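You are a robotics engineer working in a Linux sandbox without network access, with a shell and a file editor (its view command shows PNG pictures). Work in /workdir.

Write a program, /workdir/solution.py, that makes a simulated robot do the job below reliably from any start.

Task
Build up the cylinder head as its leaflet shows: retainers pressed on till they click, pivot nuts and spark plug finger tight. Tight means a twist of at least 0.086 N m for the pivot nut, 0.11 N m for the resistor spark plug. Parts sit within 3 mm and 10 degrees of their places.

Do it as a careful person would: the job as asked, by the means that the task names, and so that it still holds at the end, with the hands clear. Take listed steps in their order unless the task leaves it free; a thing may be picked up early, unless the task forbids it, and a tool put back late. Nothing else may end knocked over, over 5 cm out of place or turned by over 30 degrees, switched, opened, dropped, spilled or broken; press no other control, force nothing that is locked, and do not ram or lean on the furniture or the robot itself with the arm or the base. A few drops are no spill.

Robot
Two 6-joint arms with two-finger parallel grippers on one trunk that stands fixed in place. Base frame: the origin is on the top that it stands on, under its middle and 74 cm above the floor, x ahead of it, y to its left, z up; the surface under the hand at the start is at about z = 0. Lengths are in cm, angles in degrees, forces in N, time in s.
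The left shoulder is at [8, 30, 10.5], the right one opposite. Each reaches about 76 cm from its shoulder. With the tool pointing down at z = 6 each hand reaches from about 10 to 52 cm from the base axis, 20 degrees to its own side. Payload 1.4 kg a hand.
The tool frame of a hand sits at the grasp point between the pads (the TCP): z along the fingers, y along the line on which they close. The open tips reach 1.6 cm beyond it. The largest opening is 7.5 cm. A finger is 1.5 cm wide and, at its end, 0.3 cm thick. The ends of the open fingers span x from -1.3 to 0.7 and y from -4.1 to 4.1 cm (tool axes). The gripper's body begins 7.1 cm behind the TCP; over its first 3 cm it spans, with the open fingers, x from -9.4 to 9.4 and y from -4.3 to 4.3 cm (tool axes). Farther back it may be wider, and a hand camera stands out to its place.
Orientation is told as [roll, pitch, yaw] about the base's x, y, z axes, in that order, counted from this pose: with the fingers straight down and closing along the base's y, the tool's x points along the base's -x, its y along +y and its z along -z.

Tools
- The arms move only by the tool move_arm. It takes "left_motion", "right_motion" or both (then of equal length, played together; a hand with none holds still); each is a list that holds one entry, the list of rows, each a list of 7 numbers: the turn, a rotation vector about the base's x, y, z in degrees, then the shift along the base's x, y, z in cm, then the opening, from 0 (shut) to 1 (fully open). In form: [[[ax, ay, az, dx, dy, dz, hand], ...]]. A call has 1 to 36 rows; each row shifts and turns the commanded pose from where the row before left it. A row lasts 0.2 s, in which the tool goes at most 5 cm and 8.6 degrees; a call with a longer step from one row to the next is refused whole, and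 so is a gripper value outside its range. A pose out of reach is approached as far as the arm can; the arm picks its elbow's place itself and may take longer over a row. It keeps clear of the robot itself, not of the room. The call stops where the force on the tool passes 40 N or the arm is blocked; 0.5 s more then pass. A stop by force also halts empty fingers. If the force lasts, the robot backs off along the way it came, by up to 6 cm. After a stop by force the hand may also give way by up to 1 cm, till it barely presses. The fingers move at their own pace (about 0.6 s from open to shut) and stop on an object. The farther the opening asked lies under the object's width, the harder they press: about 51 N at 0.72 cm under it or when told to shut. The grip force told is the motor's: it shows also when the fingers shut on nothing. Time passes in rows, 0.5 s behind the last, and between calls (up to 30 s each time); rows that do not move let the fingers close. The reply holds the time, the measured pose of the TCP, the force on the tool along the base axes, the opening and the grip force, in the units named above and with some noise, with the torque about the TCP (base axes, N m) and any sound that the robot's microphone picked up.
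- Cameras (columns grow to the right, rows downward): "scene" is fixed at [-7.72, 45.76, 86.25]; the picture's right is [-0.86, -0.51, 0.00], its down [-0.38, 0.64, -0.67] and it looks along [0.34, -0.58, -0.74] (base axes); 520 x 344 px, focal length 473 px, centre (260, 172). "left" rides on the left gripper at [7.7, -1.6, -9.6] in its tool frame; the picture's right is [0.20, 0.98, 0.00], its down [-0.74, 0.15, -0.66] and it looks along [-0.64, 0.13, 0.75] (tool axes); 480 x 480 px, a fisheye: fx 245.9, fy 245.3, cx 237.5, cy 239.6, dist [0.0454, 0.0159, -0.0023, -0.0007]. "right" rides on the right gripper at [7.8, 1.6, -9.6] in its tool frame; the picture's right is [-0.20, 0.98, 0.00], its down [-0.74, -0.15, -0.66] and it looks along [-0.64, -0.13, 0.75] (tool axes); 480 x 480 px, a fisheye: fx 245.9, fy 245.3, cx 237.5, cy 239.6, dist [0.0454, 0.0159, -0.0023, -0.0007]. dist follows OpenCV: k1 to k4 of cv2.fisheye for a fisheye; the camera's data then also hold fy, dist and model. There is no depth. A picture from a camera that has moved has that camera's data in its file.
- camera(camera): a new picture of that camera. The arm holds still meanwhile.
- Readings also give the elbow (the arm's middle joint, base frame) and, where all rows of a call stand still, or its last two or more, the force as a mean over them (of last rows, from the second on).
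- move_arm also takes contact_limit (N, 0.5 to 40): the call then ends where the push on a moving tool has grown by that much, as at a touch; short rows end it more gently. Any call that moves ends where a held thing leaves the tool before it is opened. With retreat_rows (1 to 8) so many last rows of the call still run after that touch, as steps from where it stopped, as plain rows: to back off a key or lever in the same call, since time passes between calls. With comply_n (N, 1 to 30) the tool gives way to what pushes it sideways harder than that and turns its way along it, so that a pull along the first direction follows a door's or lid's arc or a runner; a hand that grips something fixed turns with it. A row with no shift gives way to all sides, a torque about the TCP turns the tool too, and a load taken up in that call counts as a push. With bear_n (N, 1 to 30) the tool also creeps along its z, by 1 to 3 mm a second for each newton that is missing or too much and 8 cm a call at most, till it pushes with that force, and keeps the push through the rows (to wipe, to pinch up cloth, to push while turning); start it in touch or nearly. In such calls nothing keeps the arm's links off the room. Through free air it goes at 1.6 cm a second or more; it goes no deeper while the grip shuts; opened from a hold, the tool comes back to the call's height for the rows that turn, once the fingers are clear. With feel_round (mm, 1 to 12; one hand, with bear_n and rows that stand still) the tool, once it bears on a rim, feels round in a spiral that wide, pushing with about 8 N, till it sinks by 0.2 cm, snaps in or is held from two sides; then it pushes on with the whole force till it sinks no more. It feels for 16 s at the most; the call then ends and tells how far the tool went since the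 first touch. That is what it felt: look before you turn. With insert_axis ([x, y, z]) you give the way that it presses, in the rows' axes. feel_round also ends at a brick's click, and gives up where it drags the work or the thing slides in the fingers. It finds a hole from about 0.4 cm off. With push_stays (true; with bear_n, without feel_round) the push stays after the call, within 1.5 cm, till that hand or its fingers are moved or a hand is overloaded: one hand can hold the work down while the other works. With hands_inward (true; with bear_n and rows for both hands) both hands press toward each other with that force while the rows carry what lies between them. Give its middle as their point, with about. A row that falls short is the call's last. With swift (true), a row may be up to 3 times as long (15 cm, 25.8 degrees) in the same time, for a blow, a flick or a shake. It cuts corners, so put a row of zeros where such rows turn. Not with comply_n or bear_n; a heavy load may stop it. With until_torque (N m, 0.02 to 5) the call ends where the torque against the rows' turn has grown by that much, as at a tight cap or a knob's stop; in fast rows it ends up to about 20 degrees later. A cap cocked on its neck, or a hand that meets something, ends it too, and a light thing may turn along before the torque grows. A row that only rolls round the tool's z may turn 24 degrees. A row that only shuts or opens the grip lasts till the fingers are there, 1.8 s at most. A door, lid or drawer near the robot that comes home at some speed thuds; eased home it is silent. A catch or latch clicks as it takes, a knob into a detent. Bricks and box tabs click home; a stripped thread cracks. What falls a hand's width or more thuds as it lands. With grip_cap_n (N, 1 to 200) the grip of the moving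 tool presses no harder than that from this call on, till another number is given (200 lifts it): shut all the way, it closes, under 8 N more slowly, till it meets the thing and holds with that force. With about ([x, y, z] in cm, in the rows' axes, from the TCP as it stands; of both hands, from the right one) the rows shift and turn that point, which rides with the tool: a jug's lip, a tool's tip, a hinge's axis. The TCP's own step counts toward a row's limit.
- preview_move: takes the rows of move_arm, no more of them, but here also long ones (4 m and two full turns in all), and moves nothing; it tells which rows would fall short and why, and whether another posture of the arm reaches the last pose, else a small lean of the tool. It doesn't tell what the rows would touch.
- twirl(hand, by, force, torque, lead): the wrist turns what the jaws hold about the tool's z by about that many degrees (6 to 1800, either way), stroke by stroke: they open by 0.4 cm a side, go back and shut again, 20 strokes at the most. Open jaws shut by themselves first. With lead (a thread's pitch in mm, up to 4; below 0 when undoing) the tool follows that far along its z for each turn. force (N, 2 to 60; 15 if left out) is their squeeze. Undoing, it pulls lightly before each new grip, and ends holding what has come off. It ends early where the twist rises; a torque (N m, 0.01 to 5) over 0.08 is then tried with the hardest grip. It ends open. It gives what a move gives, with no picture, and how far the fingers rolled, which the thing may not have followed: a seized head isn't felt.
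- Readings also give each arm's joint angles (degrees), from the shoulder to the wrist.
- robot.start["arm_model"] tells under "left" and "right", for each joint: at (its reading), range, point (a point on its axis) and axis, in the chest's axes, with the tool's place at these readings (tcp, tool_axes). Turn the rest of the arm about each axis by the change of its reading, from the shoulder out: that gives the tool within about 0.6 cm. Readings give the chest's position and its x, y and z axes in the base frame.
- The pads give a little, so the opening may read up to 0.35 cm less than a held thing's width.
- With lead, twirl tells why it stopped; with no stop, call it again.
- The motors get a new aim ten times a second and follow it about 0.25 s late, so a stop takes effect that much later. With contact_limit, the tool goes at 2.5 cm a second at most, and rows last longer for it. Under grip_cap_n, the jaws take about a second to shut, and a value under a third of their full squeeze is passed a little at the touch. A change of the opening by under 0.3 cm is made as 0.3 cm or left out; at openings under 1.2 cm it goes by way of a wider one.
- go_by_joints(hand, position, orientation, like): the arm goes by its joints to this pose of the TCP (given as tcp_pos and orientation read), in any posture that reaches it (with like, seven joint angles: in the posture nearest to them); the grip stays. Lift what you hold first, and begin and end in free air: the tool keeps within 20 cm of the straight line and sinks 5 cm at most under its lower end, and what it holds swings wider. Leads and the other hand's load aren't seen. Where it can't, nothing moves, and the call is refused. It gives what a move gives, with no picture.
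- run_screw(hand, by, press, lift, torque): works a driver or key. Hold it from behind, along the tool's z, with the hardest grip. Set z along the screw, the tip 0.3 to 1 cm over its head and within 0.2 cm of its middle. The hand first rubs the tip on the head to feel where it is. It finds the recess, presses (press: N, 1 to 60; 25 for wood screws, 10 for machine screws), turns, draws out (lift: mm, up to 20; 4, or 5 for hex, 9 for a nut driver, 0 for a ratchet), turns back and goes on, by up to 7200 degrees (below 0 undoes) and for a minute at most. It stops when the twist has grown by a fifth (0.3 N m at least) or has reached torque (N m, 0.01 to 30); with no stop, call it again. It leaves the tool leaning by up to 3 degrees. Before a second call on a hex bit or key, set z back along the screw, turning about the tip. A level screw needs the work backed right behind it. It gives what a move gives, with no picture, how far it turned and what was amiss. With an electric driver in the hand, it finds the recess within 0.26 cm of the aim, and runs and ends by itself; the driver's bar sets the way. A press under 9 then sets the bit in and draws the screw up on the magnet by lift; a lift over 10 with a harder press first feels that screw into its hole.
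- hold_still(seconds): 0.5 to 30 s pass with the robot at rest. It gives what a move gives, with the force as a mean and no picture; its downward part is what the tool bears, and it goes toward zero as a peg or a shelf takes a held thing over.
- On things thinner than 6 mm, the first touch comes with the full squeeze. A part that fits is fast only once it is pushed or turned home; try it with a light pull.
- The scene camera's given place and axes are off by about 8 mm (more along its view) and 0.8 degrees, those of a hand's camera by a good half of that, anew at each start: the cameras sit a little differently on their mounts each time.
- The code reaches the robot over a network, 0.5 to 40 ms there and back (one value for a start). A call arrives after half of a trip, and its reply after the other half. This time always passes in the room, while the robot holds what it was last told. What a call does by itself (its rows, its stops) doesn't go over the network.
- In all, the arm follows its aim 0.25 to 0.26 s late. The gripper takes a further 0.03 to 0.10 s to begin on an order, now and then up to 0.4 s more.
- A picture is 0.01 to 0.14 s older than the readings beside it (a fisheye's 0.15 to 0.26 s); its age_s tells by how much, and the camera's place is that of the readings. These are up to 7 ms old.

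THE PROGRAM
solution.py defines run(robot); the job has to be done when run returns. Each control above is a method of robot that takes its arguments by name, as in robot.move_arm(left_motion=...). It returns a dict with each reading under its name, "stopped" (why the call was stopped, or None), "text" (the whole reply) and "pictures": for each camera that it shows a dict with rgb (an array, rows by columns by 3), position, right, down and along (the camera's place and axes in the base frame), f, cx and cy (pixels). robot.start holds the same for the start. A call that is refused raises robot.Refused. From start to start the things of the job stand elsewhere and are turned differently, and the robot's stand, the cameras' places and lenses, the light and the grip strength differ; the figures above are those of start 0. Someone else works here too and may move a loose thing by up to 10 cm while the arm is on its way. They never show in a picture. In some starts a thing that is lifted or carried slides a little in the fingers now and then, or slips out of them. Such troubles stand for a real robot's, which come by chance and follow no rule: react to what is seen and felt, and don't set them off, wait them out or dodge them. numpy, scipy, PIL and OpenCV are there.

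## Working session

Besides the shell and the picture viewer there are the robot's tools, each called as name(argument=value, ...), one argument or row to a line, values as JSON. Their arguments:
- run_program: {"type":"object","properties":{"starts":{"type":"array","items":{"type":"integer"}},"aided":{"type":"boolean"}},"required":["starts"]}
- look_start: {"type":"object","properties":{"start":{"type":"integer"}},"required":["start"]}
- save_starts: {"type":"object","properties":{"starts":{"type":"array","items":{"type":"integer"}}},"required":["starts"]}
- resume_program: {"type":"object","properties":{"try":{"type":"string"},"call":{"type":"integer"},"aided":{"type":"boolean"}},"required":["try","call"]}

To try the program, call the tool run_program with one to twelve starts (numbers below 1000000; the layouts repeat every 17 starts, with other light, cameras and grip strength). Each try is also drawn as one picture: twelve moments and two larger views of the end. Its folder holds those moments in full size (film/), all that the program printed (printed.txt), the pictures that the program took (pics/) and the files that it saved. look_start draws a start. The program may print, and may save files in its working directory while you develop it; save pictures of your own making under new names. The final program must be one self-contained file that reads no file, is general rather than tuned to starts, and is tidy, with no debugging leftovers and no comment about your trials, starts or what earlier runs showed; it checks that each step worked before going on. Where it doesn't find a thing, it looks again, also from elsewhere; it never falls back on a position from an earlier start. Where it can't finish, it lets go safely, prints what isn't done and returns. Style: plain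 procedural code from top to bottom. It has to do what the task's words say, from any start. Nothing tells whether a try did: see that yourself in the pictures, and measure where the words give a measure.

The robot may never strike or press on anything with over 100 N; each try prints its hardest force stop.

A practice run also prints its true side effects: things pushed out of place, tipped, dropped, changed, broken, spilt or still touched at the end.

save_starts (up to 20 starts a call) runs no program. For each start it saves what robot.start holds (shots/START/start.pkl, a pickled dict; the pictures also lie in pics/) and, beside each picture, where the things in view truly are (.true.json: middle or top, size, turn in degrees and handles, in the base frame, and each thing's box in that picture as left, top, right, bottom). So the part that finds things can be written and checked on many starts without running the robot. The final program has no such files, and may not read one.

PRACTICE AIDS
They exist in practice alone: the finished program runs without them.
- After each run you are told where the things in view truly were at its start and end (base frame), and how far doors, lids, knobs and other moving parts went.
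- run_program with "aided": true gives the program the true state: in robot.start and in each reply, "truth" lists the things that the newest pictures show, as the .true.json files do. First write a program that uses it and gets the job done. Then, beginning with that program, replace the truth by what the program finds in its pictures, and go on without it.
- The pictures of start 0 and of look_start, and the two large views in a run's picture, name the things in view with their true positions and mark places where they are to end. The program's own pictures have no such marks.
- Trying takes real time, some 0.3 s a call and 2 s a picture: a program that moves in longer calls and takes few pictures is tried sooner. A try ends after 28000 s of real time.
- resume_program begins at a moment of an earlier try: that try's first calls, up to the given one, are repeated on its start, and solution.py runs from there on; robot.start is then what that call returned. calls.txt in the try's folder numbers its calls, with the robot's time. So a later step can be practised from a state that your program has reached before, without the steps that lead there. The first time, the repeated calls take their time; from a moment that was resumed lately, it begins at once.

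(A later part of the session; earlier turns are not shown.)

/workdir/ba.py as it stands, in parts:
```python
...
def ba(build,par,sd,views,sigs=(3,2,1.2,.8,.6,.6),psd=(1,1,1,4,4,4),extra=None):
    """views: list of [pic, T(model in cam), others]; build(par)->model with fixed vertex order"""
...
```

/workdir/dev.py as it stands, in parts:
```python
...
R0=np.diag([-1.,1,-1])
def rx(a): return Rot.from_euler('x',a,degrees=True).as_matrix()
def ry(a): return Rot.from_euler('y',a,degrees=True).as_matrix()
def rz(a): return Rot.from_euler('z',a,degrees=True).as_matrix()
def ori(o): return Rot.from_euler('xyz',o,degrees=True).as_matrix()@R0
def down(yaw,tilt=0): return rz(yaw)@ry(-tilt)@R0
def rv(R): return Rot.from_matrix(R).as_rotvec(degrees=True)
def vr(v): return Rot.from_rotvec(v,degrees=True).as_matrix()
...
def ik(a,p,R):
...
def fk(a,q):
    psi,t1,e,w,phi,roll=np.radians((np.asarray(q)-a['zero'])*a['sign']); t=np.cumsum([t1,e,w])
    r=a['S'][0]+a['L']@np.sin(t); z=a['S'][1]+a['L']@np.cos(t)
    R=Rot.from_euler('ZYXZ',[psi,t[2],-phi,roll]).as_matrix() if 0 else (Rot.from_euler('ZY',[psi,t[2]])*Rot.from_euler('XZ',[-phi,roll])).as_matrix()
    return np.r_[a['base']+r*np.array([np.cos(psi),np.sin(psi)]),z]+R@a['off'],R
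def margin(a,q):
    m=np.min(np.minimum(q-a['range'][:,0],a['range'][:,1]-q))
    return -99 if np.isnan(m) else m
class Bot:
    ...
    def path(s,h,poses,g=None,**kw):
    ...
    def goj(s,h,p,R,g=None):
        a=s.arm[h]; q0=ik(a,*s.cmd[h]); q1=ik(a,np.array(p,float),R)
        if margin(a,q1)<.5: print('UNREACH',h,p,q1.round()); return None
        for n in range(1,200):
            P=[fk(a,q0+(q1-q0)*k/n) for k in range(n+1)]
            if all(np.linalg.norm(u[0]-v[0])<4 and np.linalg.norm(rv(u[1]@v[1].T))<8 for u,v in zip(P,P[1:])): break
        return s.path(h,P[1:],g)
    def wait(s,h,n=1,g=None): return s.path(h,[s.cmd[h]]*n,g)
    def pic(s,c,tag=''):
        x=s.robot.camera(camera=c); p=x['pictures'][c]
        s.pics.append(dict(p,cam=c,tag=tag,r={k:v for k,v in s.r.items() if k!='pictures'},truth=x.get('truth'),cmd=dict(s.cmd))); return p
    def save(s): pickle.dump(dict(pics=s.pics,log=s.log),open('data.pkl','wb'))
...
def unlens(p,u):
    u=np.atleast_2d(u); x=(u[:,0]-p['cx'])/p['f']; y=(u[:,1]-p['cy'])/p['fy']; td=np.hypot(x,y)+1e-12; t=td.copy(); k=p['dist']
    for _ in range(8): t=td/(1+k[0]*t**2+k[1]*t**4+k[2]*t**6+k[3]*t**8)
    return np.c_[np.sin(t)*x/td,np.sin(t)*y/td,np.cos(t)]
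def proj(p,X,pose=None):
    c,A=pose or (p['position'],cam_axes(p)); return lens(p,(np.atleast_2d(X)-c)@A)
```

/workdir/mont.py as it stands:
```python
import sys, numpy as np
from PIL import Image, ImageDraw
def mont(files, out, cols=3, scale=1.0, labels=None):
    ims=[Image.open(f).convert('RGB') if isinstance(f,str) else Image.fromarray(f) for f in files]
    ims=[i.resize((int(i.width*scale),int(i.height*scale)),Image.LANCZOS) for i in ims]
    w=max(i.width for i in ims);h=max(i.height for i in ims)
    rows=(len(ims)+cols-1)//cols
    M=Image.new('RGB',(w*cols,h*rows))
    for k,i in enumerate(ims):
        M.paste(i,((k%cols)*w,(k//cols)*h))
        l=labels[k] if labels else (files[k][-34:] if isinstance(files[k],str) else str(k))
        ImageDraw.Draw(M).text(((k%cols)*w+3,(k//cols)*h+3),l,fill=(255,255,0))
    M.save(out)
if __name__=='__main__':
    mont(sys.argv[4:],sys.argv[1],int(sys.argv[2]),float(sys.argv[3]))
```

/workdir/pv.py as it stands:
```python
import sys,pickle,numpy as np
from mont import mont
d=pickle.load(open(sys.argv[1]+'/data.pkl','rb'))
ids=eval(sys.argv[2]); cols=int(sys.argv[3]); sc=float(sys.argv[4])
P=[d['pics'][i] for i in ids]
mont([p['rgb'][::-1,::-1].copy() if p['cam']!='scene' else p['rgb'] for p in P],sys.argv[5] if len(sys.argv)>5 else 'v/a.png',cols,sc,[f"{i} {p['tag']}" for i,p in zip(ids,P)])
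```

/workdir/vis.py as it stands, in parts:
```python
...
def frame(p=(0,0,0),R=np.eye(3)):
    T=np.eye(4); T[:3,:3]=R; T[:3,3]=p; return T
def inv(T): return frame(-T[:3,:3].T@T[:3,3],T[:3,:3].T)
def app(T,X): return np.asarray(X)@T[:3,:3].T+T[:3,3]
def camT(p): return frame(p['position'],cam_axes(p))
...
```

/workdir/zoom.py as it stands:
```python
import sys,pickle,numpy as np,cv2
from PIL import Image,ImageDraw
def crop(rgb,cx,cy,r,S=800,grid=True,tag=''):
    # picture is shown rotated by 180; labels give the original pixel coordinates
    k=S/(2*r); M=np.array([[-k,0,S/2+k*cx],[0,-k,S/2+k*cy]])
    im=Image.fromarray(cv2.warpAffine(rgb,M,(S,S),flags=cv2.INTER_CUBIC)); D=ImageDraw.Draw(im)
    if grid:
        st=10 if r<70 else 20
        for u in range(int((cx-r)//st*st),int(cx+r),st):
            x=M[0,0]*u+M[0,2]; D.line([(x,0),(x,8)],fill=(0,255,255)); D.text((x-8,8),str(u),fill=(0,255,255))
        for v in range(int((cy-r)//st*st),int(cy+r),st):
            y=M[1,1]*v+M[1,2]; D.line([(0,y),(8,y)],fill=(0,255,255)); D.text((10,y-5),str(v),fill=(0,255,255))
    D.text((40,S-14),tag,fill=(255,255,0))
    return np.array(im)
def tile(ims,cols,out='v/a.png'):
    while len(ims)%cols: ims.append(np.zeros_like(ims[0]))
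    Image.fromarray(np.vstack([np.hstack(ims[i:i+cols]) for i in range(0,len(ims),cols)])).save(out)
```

View /workdir/v/a.png

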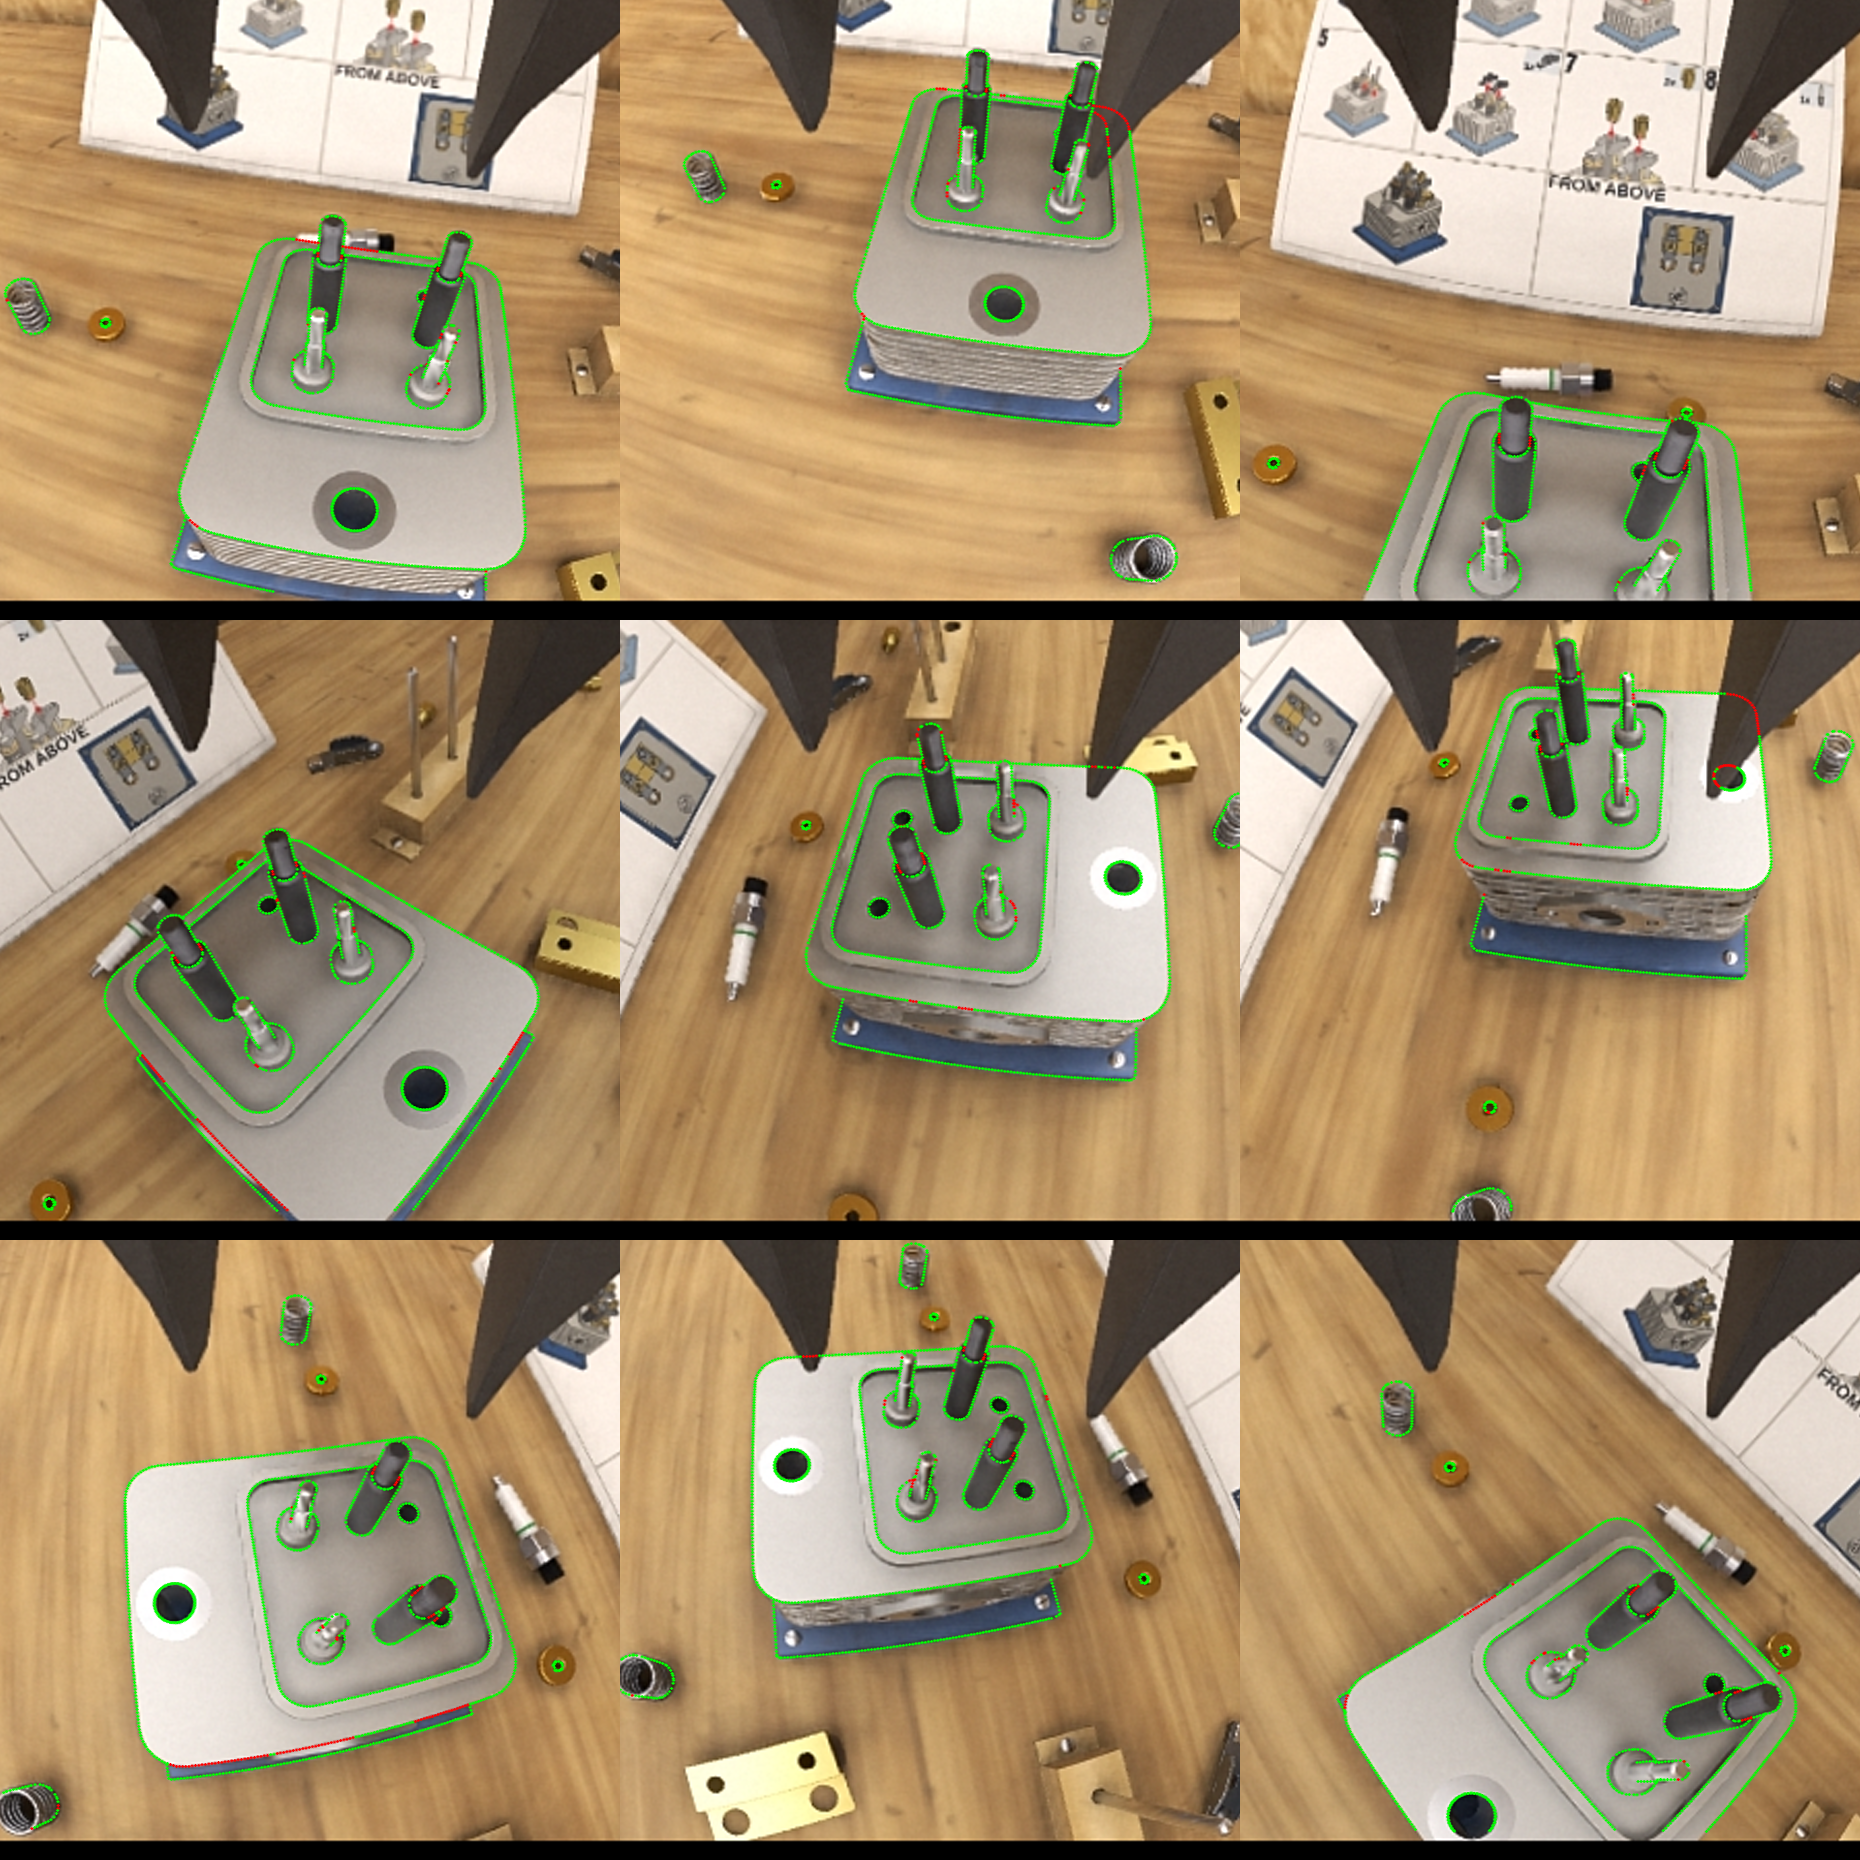

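```bash
cd /workdir
python3 - <<'E'
from zoom import *
P=pickle.load(open('runs/005_start6/data.pkl','rb'))['pics']
g=lambda a:(255*(a/255.)**.55).astype(np.uint8)
tile([crop(g(P[i]['rgb']),250,320,190,900) for i in (13,15,16,20)],2)
for i in (13,20):
    p=P[i]; h=p['cam']; from vis import *
    T=inv(frame(p['r'][h+'_tcp_pos'],ori(p['r'][h+'_orientation'])))@camT(p); print(T.round(4), p['f'],p['cx'],p['cy'])
E
```

```text
[[-2.0300e-01 -7.3910e-01 -6.4230e-01  7.7670e+00]
 [ 9.7920e-01 -1.5260e-01 -1.3390e-01  1.5228e+00]
 [ 1.0000e-03 -6.5610e-01  7.5470e-01 -9.6981e+00]
 [ 0.0000e+00  0.0000e+00  0.0000e+00  1.0000e+00]] 245.9 237.5 239.6
[[ 2.0390e-01 -7.3730e-01 -6.4400e-01  7.9115e+00]
 [ 9.7900e-01  1.5320e-01  1.3460e-01 -1.6007e+00]
 [-6.0000e-04 -6.5790e-01  7.5310e-01 -9.6324e+00]
 [ 0.0000e+00  0.0000e+00  0.0000e+00  1.0000e+00]] 245.9 237.5 239.6
```

View /workdir/v/a.png

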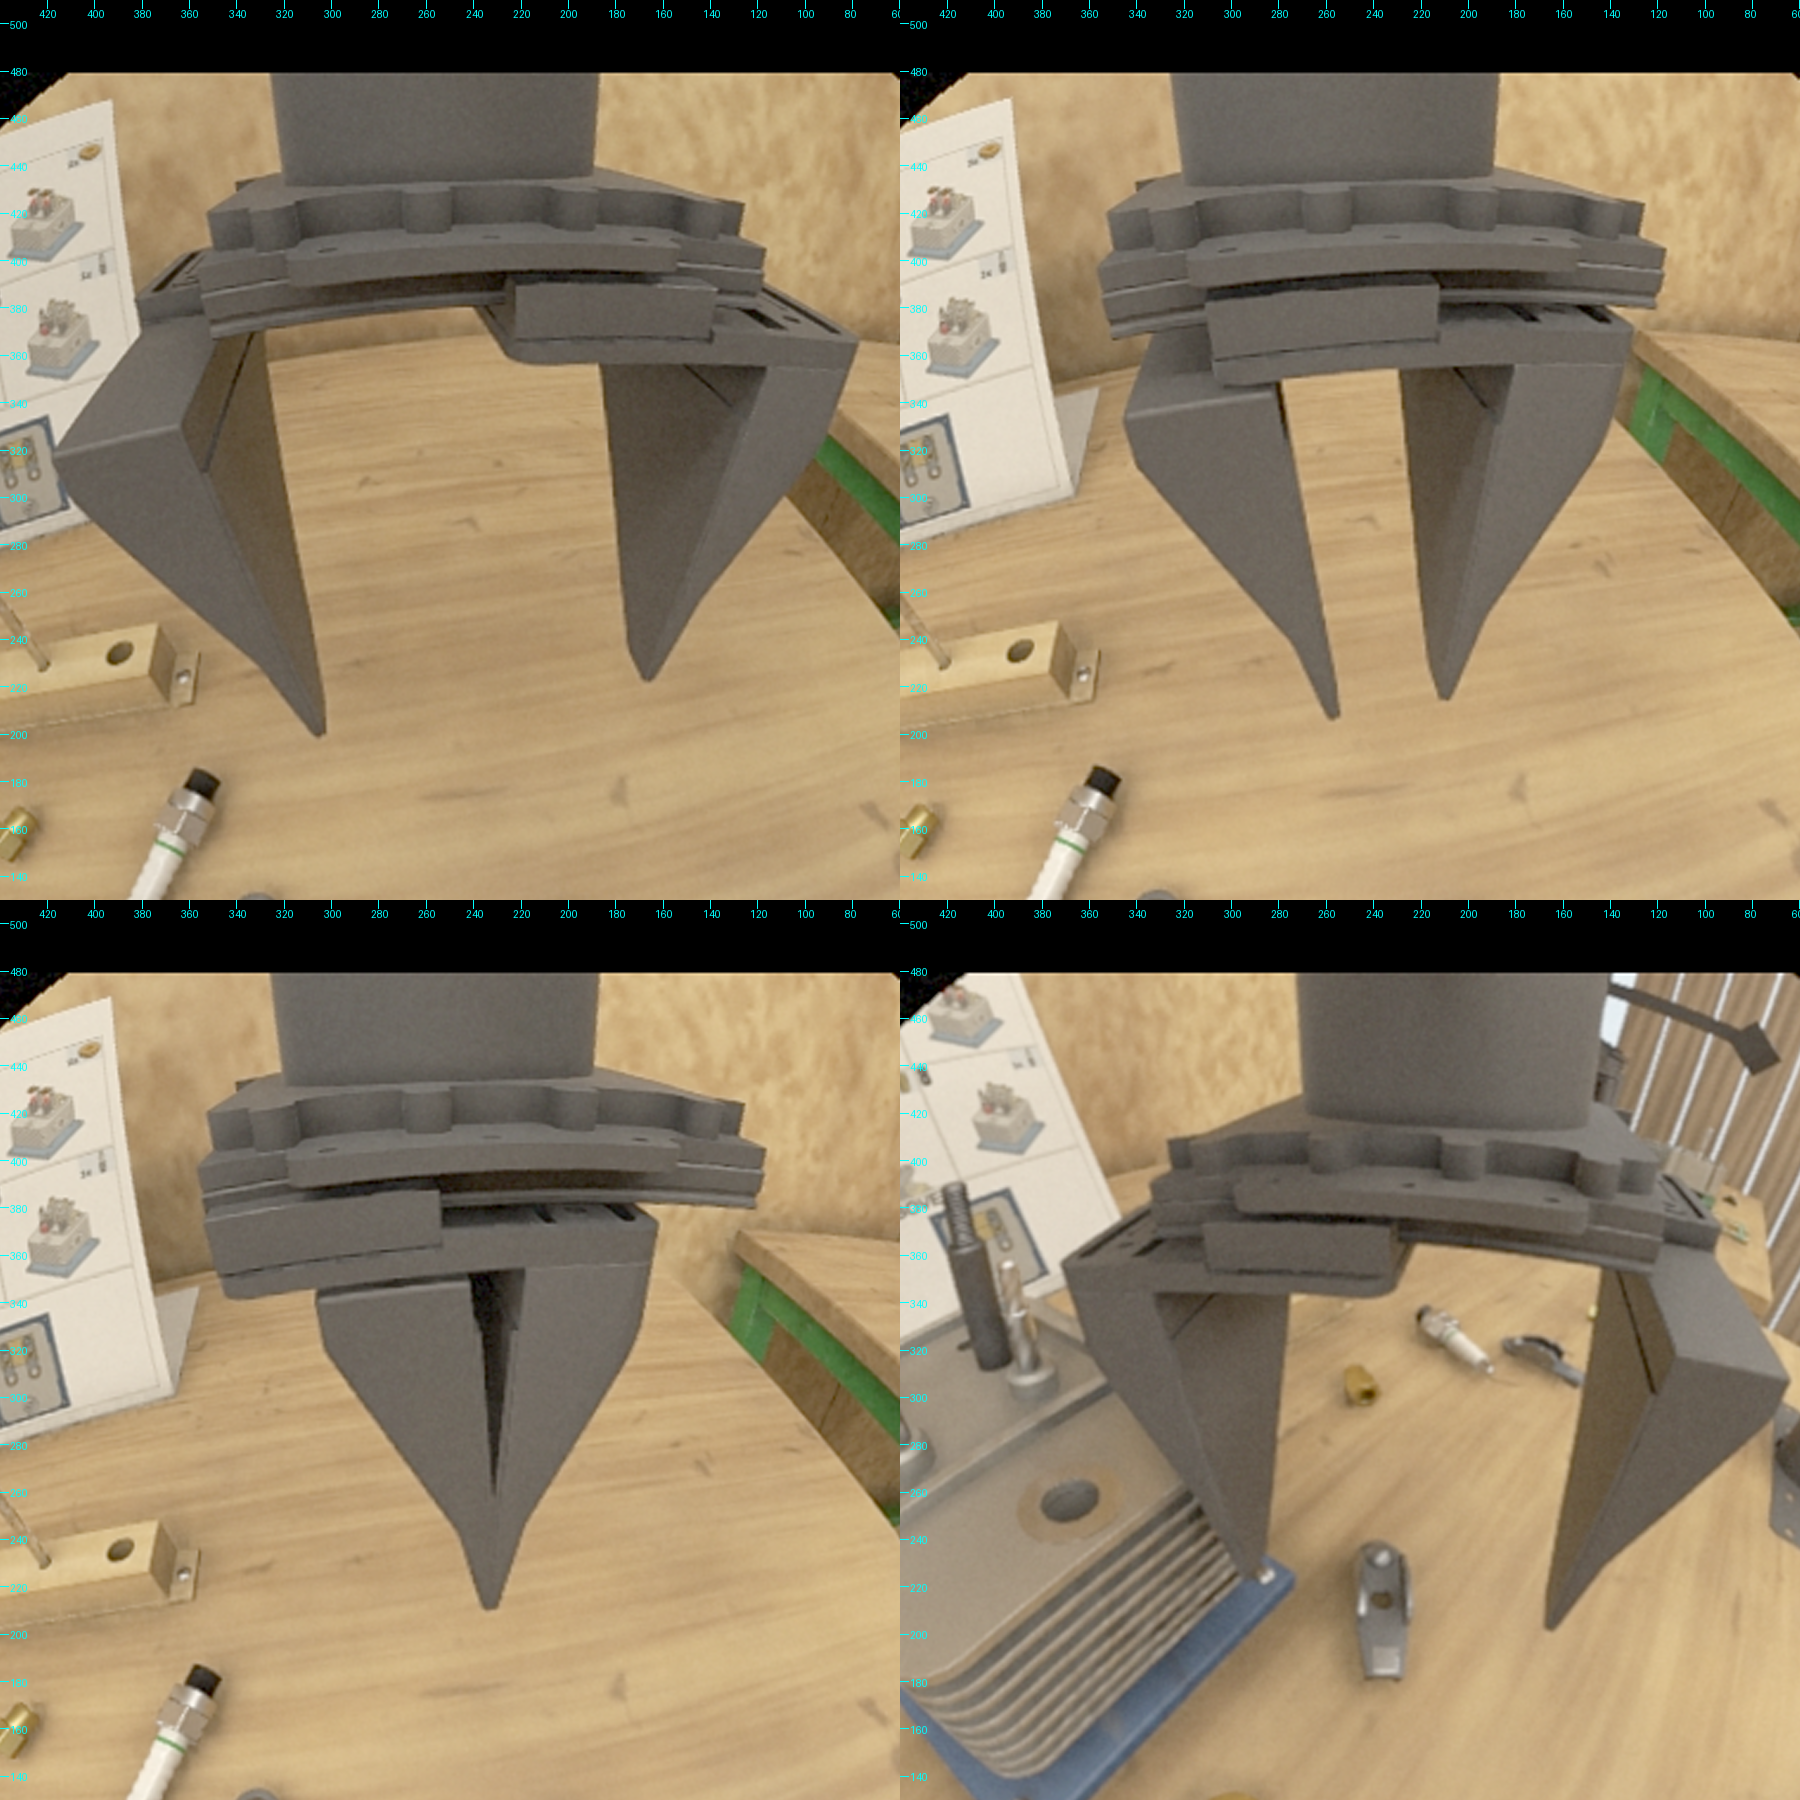

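```bash
cd /workdir; python3 - <<'E'
from vis import *
np.set_printoptions(precision=2,suppress=True,linewidth=170)
for h in ('right','left'):
  M=[]
  for s in range(17):
    d=pickle.load(open(f'shots/{s}/start.pkl','rb')); p=d['pictures'][h]
    T=inv(frame(d[h+'_tcp_pos'],ori(d[h+'_orientation'])))@camT(p); M.append(T)
    g=p['rgb'].astype(float); m=((g[...,0]-g[...,2])<.28*g[...,0]+3)&(g.mean(2)<110)
    m=cv2.morphologyEx(m.astype(np.uint8),cv2.MORPH_OPEN,np.ones((3,3)))
    n,lab=cv2.connectedComponents(m); m=lab==lab[450,240]; tips=[]
    for a,b in ((140,200),(280,330)):
        y,x=np.nonzero(m[150:300,a:b]); k=y<=y.min()+1; tips+=[x[k].mean()+a,y.min()+150]
    print(s,T[:3,3],rv(T[:3,:3]@M[0][:3,:3].T),np.array(tips),proj(p,app(frame(d[h+'_tcp_pos'],ori(d[h+'_orientation'])),np.array([[0,-3.9,1.6],[0,3.9,1.6]]))).ravel(),p['f'],p['cx'],p['dist'][0])
  print(np.mean(M,0).round(4).tolist())
E
cat > solution.py <<'E'
import sys; sys.path.insert(0,'/workdir')
from dev import *
def run(robot):
    b=Bot(robot)
    for h in ('left','right'):
        b.goj(h,[30,30 if h=='left' else -30,16],down(0,5))
        for g in (1,.6,.3,.1,0): b.wait(h,2,g); b.wait(h,1); b.pic(h,'g%s'%g)
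    b.goj('left',[24,20,24],down(0,35),.0);b.goj('right',[24,-20,24],down(0,35),.4)
    # left camera looks at the right gripper
    b.goj('left',[22,10,26],down(-80,55))
    for p,y,t in [([26,-6,17],0,5),([24,-4,17],90,5),([24,-6,17],-20,5),([24,-6,17],45,5),([24,-6,17],140,5)]:
        if b.goj('right',p,down(y,t)): b.wait('right',2); b.pic('left',str((p,y,t)))
    b.goj('left',[22,22,26],down(-60,55)); b.goj('right',[24,-20,24],down(0,35),1); b.goj('left',[24,25,24],down(0,35),1)
    rng=np.random.default_rng(0)
    for h in ('left','right'):
        a=b.arm[h]; n=0
        while n<24:
            R=rz(rng.uniform(-150,150))@ry(-rng.uniform(-15,40))@rx(rng.uniform(-25,25))@R0
            ray=np.array([-.64,0,.75]); ray=R@vr([0,rng.uniform(12,36),0])@vr([rng.uniform(-20,20),0,0])@ray
            cam=np.array([35,1,9])-ray*rng.uniform(14,30); p=cam-R@[7.7,0,-9.6]
            if p[2]<17.5 or cam[2]<19 or p[0]>46 or margin(a,ik(a,p,R))<5 or p[0]<14: continue
            q0=ik(a,*b.cmd[h]); q1=ik(a,p,R); P=[fk(a,q0+(q1-q0)*k/20) for k in range(21)]
            if min(min(x[2],(x+Q@[7.7,0,-9.6])[2]-2) for x,Q in P)<16.5: continue
            b.goj(h,p,R); b.wait(h,2); b.pic(h,'cal'); n+=1
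        b.goj(h,b.cmd[h][0]+[0,0,3],b.cmd[h][1]); b.goj(h,[30,30 if h=='left' else -30,26],down(0,35))
    b.save()
E
```

```text
Traceback (most recent call last):
  File "<stdin>", line 12, in <module>
    return umr_minimum(a, axis, None, out, keepdims, initial, where)
ValueError: zero-size array to reduction operation minimum which has no identity
```

run_program(
  starts=[16],
  aided=true,
)

```text
start 16: the program ran to its end; ended at 202 s after 201 calls; force stops 0; side effects: none; picture: runs/006_start16/film.png
truly, at the start (base frame, cm): push rod guide middle [44.1, 26.2, 0.8], turned -78.0 degrees; valve spring middle [37.4, 10.0, 1.5], turned 28.0 degrees; push rod middle [41.1, -14.7, 6.1], turned -90.0 degrees; rocker arm middle [32.7, -19.8, 0.9], turned -93.0 degrees; valve spring middle [23.8, 16.6, 1.5], turned 40.0 degrees; push rod middle [41.1, -19.1, 6.1], turned -90.0 degrees; rocker arm middle [30.9, -40.3, 0.9], turned -129.0 degrees; spring retainer middle [49.8, 2.4, 0.5], turned 77.0 degrees; pivot nut middle [20.5, -25.6, 0.8], turned 84.0 degrees; spring retainer middle [45.3, 12.4, 0.5], turned 100.0 degrees; pivot nut middle [46.1, -6.8, 0.8], turned 151.0 degrees; resistor spark plug middle [32.5, -24.6, 0.9], turned -161.0 degrees; cylinder head leaflet middle [66.0, -4.2, 13.3], turned -98.0 degrees
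truly, at the end (base frame, cm): push rod guide middle [44.1, 26.2, 0.8], turned -78.0 degrees; valve spring middle [37.4, 10.0, 1.5], turned 28.0 degrees; push rod middle [41.1, -14.7, 6.1], turned -90.0 degrees; rocker arm middle [32.7, -19.8, 0.9], turned -93.0 degrees; valve spring middle [23.8, 16.6, 1.5], turned 40.0 degrees; push rod middle [41.1, -19.1, 6.1], turned -90.0 degrees; rocker arm middle [30.9, -40.3, 0.9], turned -129.0 degrees; spring retainer middle [49.8, 2.4, 0.5], turned 77.0 degrees; pivot nut middle [20.5, -25.6, 0.8], turned 84.0 degrees; spring retainer middle [45.3, 12.4, 0.5], turned 100.0 degrees; pivot nut middle [46.1, -6.8, 0.8], turned 151.0 degrees; resistor spark plug middle [32.5, -24.6, 0.9], turned -161.0 degrees
```

```bash
cd /workdir; cat runs/006_start16/printed.txt | cut -c1-220; python3 - <<'E'
from vis import *
np.set_printoptions(precision=2,suppress=True,linewidth=170)
for h in ('right','left'):
  M=[]
  for s in range(17):
    d=pickle.load(open(f'shots/{s}/start.pkl','rb')); p=d['pictures'][h]
    T=inv(frame(d[h+'_tcp_pos'],ori(d[h+'_orientation'])))@camT(p); M.append(T)
    g=cv2.GaussianBlur(p['rgb'].astype(np.float32),(0,0),.7); m=(g[...,0]<.5*np.median(g[100:200,150:330,0])); tips=[]
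    for a,b in ((150,185),(285,320)):
        y,x=np.nonzero(m[185:300,a:b]); k=y<=y.min()+1; tips+=[x[k].mean()+a,y.min()+185]
    if s<8: print(s,T[:3,3],rv(T[:3,:3]@M[0][:3,:3].T),np.array(tips),proj(p,app(frame(d[h+'_tcp_pos'],ori(d[h+'_orientation'])),np.array([[0,-3.9,1.6],[0,3.9,1.6]]))).ravel(),p['f'],p['cx'],p['dist'][0])
  print(np.mean(M,0).round(4).tolist(),np.std(M,0)[:3,3])
E
python3 pv.py runs/006_start16 "range(10,16)" 3 1.3
```

```text
0 [ 7.71  1.63 -9.71] [0. 0. 0.] [167.78 220.   310.5  195.  ] [172.37 224.86 306.11 202.2 ] 245.9 237.5 0.0454
1 [ 7.83  1.71 -9.73] [0.05 0.02 0.06] [173.22 221.   309.   197.  ] [172.34 226.5  305.08 204.05] 245.9 237.5 0.0454
2 [ 7.9   1.69 -9.71] [ 0.11 -0.06 -0.07] [168.5 219.  307.5 194. ] [172.7  227.01 305.28 204.98] 245.9 237.5 0.0454
3 [ 7.8   1.69 -9.69] [-0.1  -0.07  0.04] [163.5 224.  308.5 189. ] [171.72 226.38 304.9  203.63] 245.9 237.5 0.0454
4 [ 7.84  1.74 -9.73] [-0.03 -0.1   0.06] [167.5 227.  301.  203. ] [171.55 226.4  304.13 203.82] 245.9 237.5 0.0454
5 [ 7.9   1.58 -9.72] [0.02 0.03 0.  ] [162.86 227.   303.5  202.  ] [174.39 227.23 307.17 204.97] 245.9 237.5 0.0454
6 [ 7.77  1.55 -9.75] [ 0.11 -0.03 -0.06] [166.5 223.  306.  200. ] [174.4  224.73 307.71 202.5 ] 245.9 237.5 0.0454
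7 [ 7.76  1.53 -9.7 ] [-0.   -0.08 -0.04] [173.86 224.   310.   200.  ] [174.03 225.12 307.79 202.62] 245.9 237.5 0.0454
[[-0.2031, -0.7384, -0.6431, 7.7953], [0.9792, -0.1532, -0.1334, 1.6287], [-0.0, -0.6567, 0.7541, -9.7121], [0.0, 0.0, 0.0, 1.0]] [0.06 0.09 0.02]
0 [ 7.79 -1.56 -9.57] [0. 0. 0.] [172.5 193.  300.5 215. ] [167.   204.89 301.44 227.29] 245.9 237.5 0.0454
1 [ 7.84 -1.65 -9.64] [ 0.12 -0.08  0.04] [161.  205.  297.5 228. ] [169.41 204.78 302.9  227.2 ] 245.9 237.5 0.0454
2 [ 7.8  -1.67 -9.65] [ 0.17 -0.12 -0.12] [164.   204.   305.22 228.  ] [169.65 203.98 303.17 226.82] 245.9 237.5 0.0454
3 [ 7.89 -1.64 -9.63] [-0.02 -0.12 -0.01] [178.22 193.   311.5  217.  ] [168.47 205.49 301.86 227.72] 245.9 237.5 0.0454
4 [ 7.85 -1.64 -9.65] [ 0.06 -0.15  0.06] [164.86 195.   306.5  218.  ] [169.2  204.66 302.57 226.94] 245.9 237.5 0.0454
5 [ 7.76 -1.64 -9.62] [-0.01 -0.07 -0.05] [167.14 198.   311.73 224.  ] [168.49 203.75 302.57 226.32] 245.9 237.5 0.0454
6 [ 7.8  -1.54 -9.64] [ 0.09 -0.07 -0.02] [158.5  185.   294.14 224.  ] [167.29 204.07 301.21 226.6 ] 245.9 237.5 0.0454
7 [ 7.82 -1.56 -9.66] [ 0.03 -0.18  0.01] [159.22 193.   303.73 218.  ] [167.58 203.7  301.27 226.08] 245.9 237.5 0.0454
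[[0.2027, -0.7385, -0.6431, 7.8366], [0.9792, 0.1531, 0.1328, -1.605], [0.0004, -0.6566, 0.7542, -9.6422], [0.0, 0.0, 0.0, 1.0]] [0.04 0.05 0.02]
```

View /workdir/v/a.png

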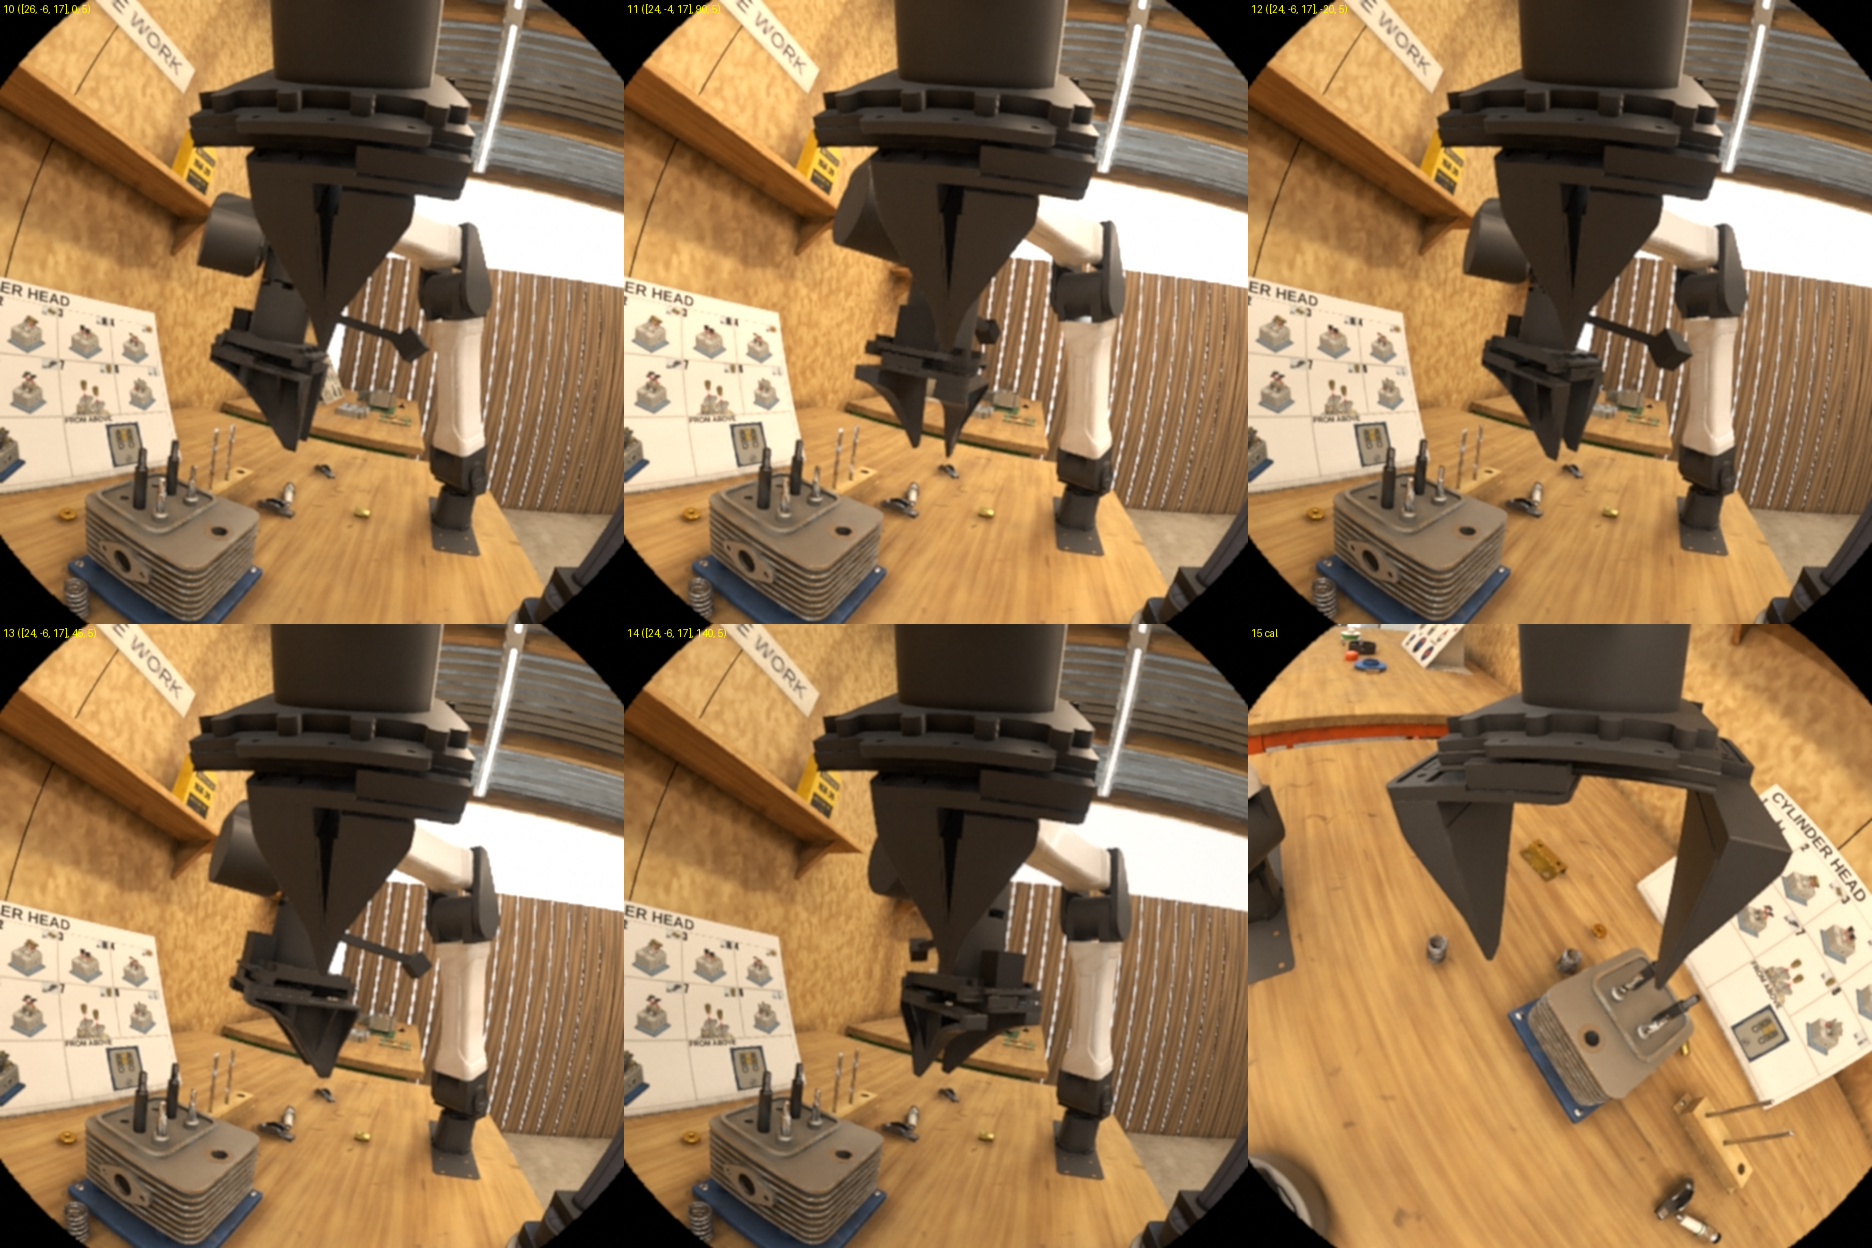

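```bash
cd /workdir; python3 - <<'E'
from zoom import *
from vis import *
np.set_printoptions(precision=2,suppress=True,linewidth=170)
P=pickle.load(open('runs/006_start16/data.pkl','rb'))['pics']
g=lambda a:(255*(a/255.)**.5).astype(np.uint8)
tile([crop(g(P[i]['rgb']),240,195,100,620) for i in (10,11,12)]+[crop(g(P[i]['rgb']),240,245,r,620) for i,r in ((5,85),(7,60),(8,60))],3)
P=pickle.load(open('runs/005_start6/data.pkl','rb'))['pics']
# triangulate finger corners from two openings (right hand)
M=np.array([[-0.2031, -0.7384, -0.6431, 7.7953], [0.9792, -0.1532, -0.1334, 1.6287], [-0.0, -0.6567, 0.7541, -9.7121], [0.0, 0.0, 0.0, 1.0]])
def px(x,y): x%=900;y%=900; return [250-(x-450)*190/450,320-(y-450)*190/450]
def tri(obs,s):
    A=0;b=0
    for w,(x,y) in obs:
        d=M[:3,:3]@unlens(P[13],px(x,y))[0]; c=M[:3,3]-[0,s*w/2,0]; Q=np.eye(3)-np.outer(d,d); A=A+Q;b=b+Q@c
    return np.linalg.solve(A,b)
for n,s,o in [('tip+',1,[(7.5,(320,737)),(2.3,(1335,718)),(0,(485,1609))]),('tip-',-1,[(7.5,(648,681)),(2.3,(1445,699)),(0,(493,1609))]),
 ('knee+',1,[(7.5,(262,667)),(2.3,(1298,655)),(0,(457,1532))]),('knee-',-1,[(7.5,(697,590)),(2.3,(1488,615)),(0,(524,1524))]),
 ('top+',1,[(7.5,(54,458)),(2.3,(1124,417)),(0,(317,1302))]),('sh+',1,[(7.5,(62,497)),(2.3,(1137,468)),(0,(323,1350))]),('in+',1,[(7.5,(181,428)),(2.3,(1279,392)),(0,(473,1284))]),
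 ('top-',-1,[(7.5,(857,341)),(2.3,(1633,325)),(0,(657,1221))]),('sh-',-1,[(7.5,(826,432)),(2.3,(1606,441)),(0,(642,1328))]),('in-',-1,[(7.5,(767,367)),(2.3,(1514,366)),(0,(525,1270))]),('far-',-1,[(7.5,(628,645)),(2.3,(1427,664))])]: print(n,tri(o,s))
E
```

```text
tip+ [0.57 0.   1.17]
tip- [ 0.66 -0.18  1.06]
knee+ [ 0.63  0.56 -1.47]
knee- [ 0.57 -0.78 -1.59]
top+ [ 0.61  2.32 -6.47]
sh+ [ 0.92  2.29 -5.93]
in+ [ 0.84  0.29 -6.58]
top- [ 0.53 -2.4  -7.23]
sh- [ 0.53 -2.44 -5.41]
in- [ 0.82 -0.45 -6.72]
far- [-0.46 -0.09  1.06]
```

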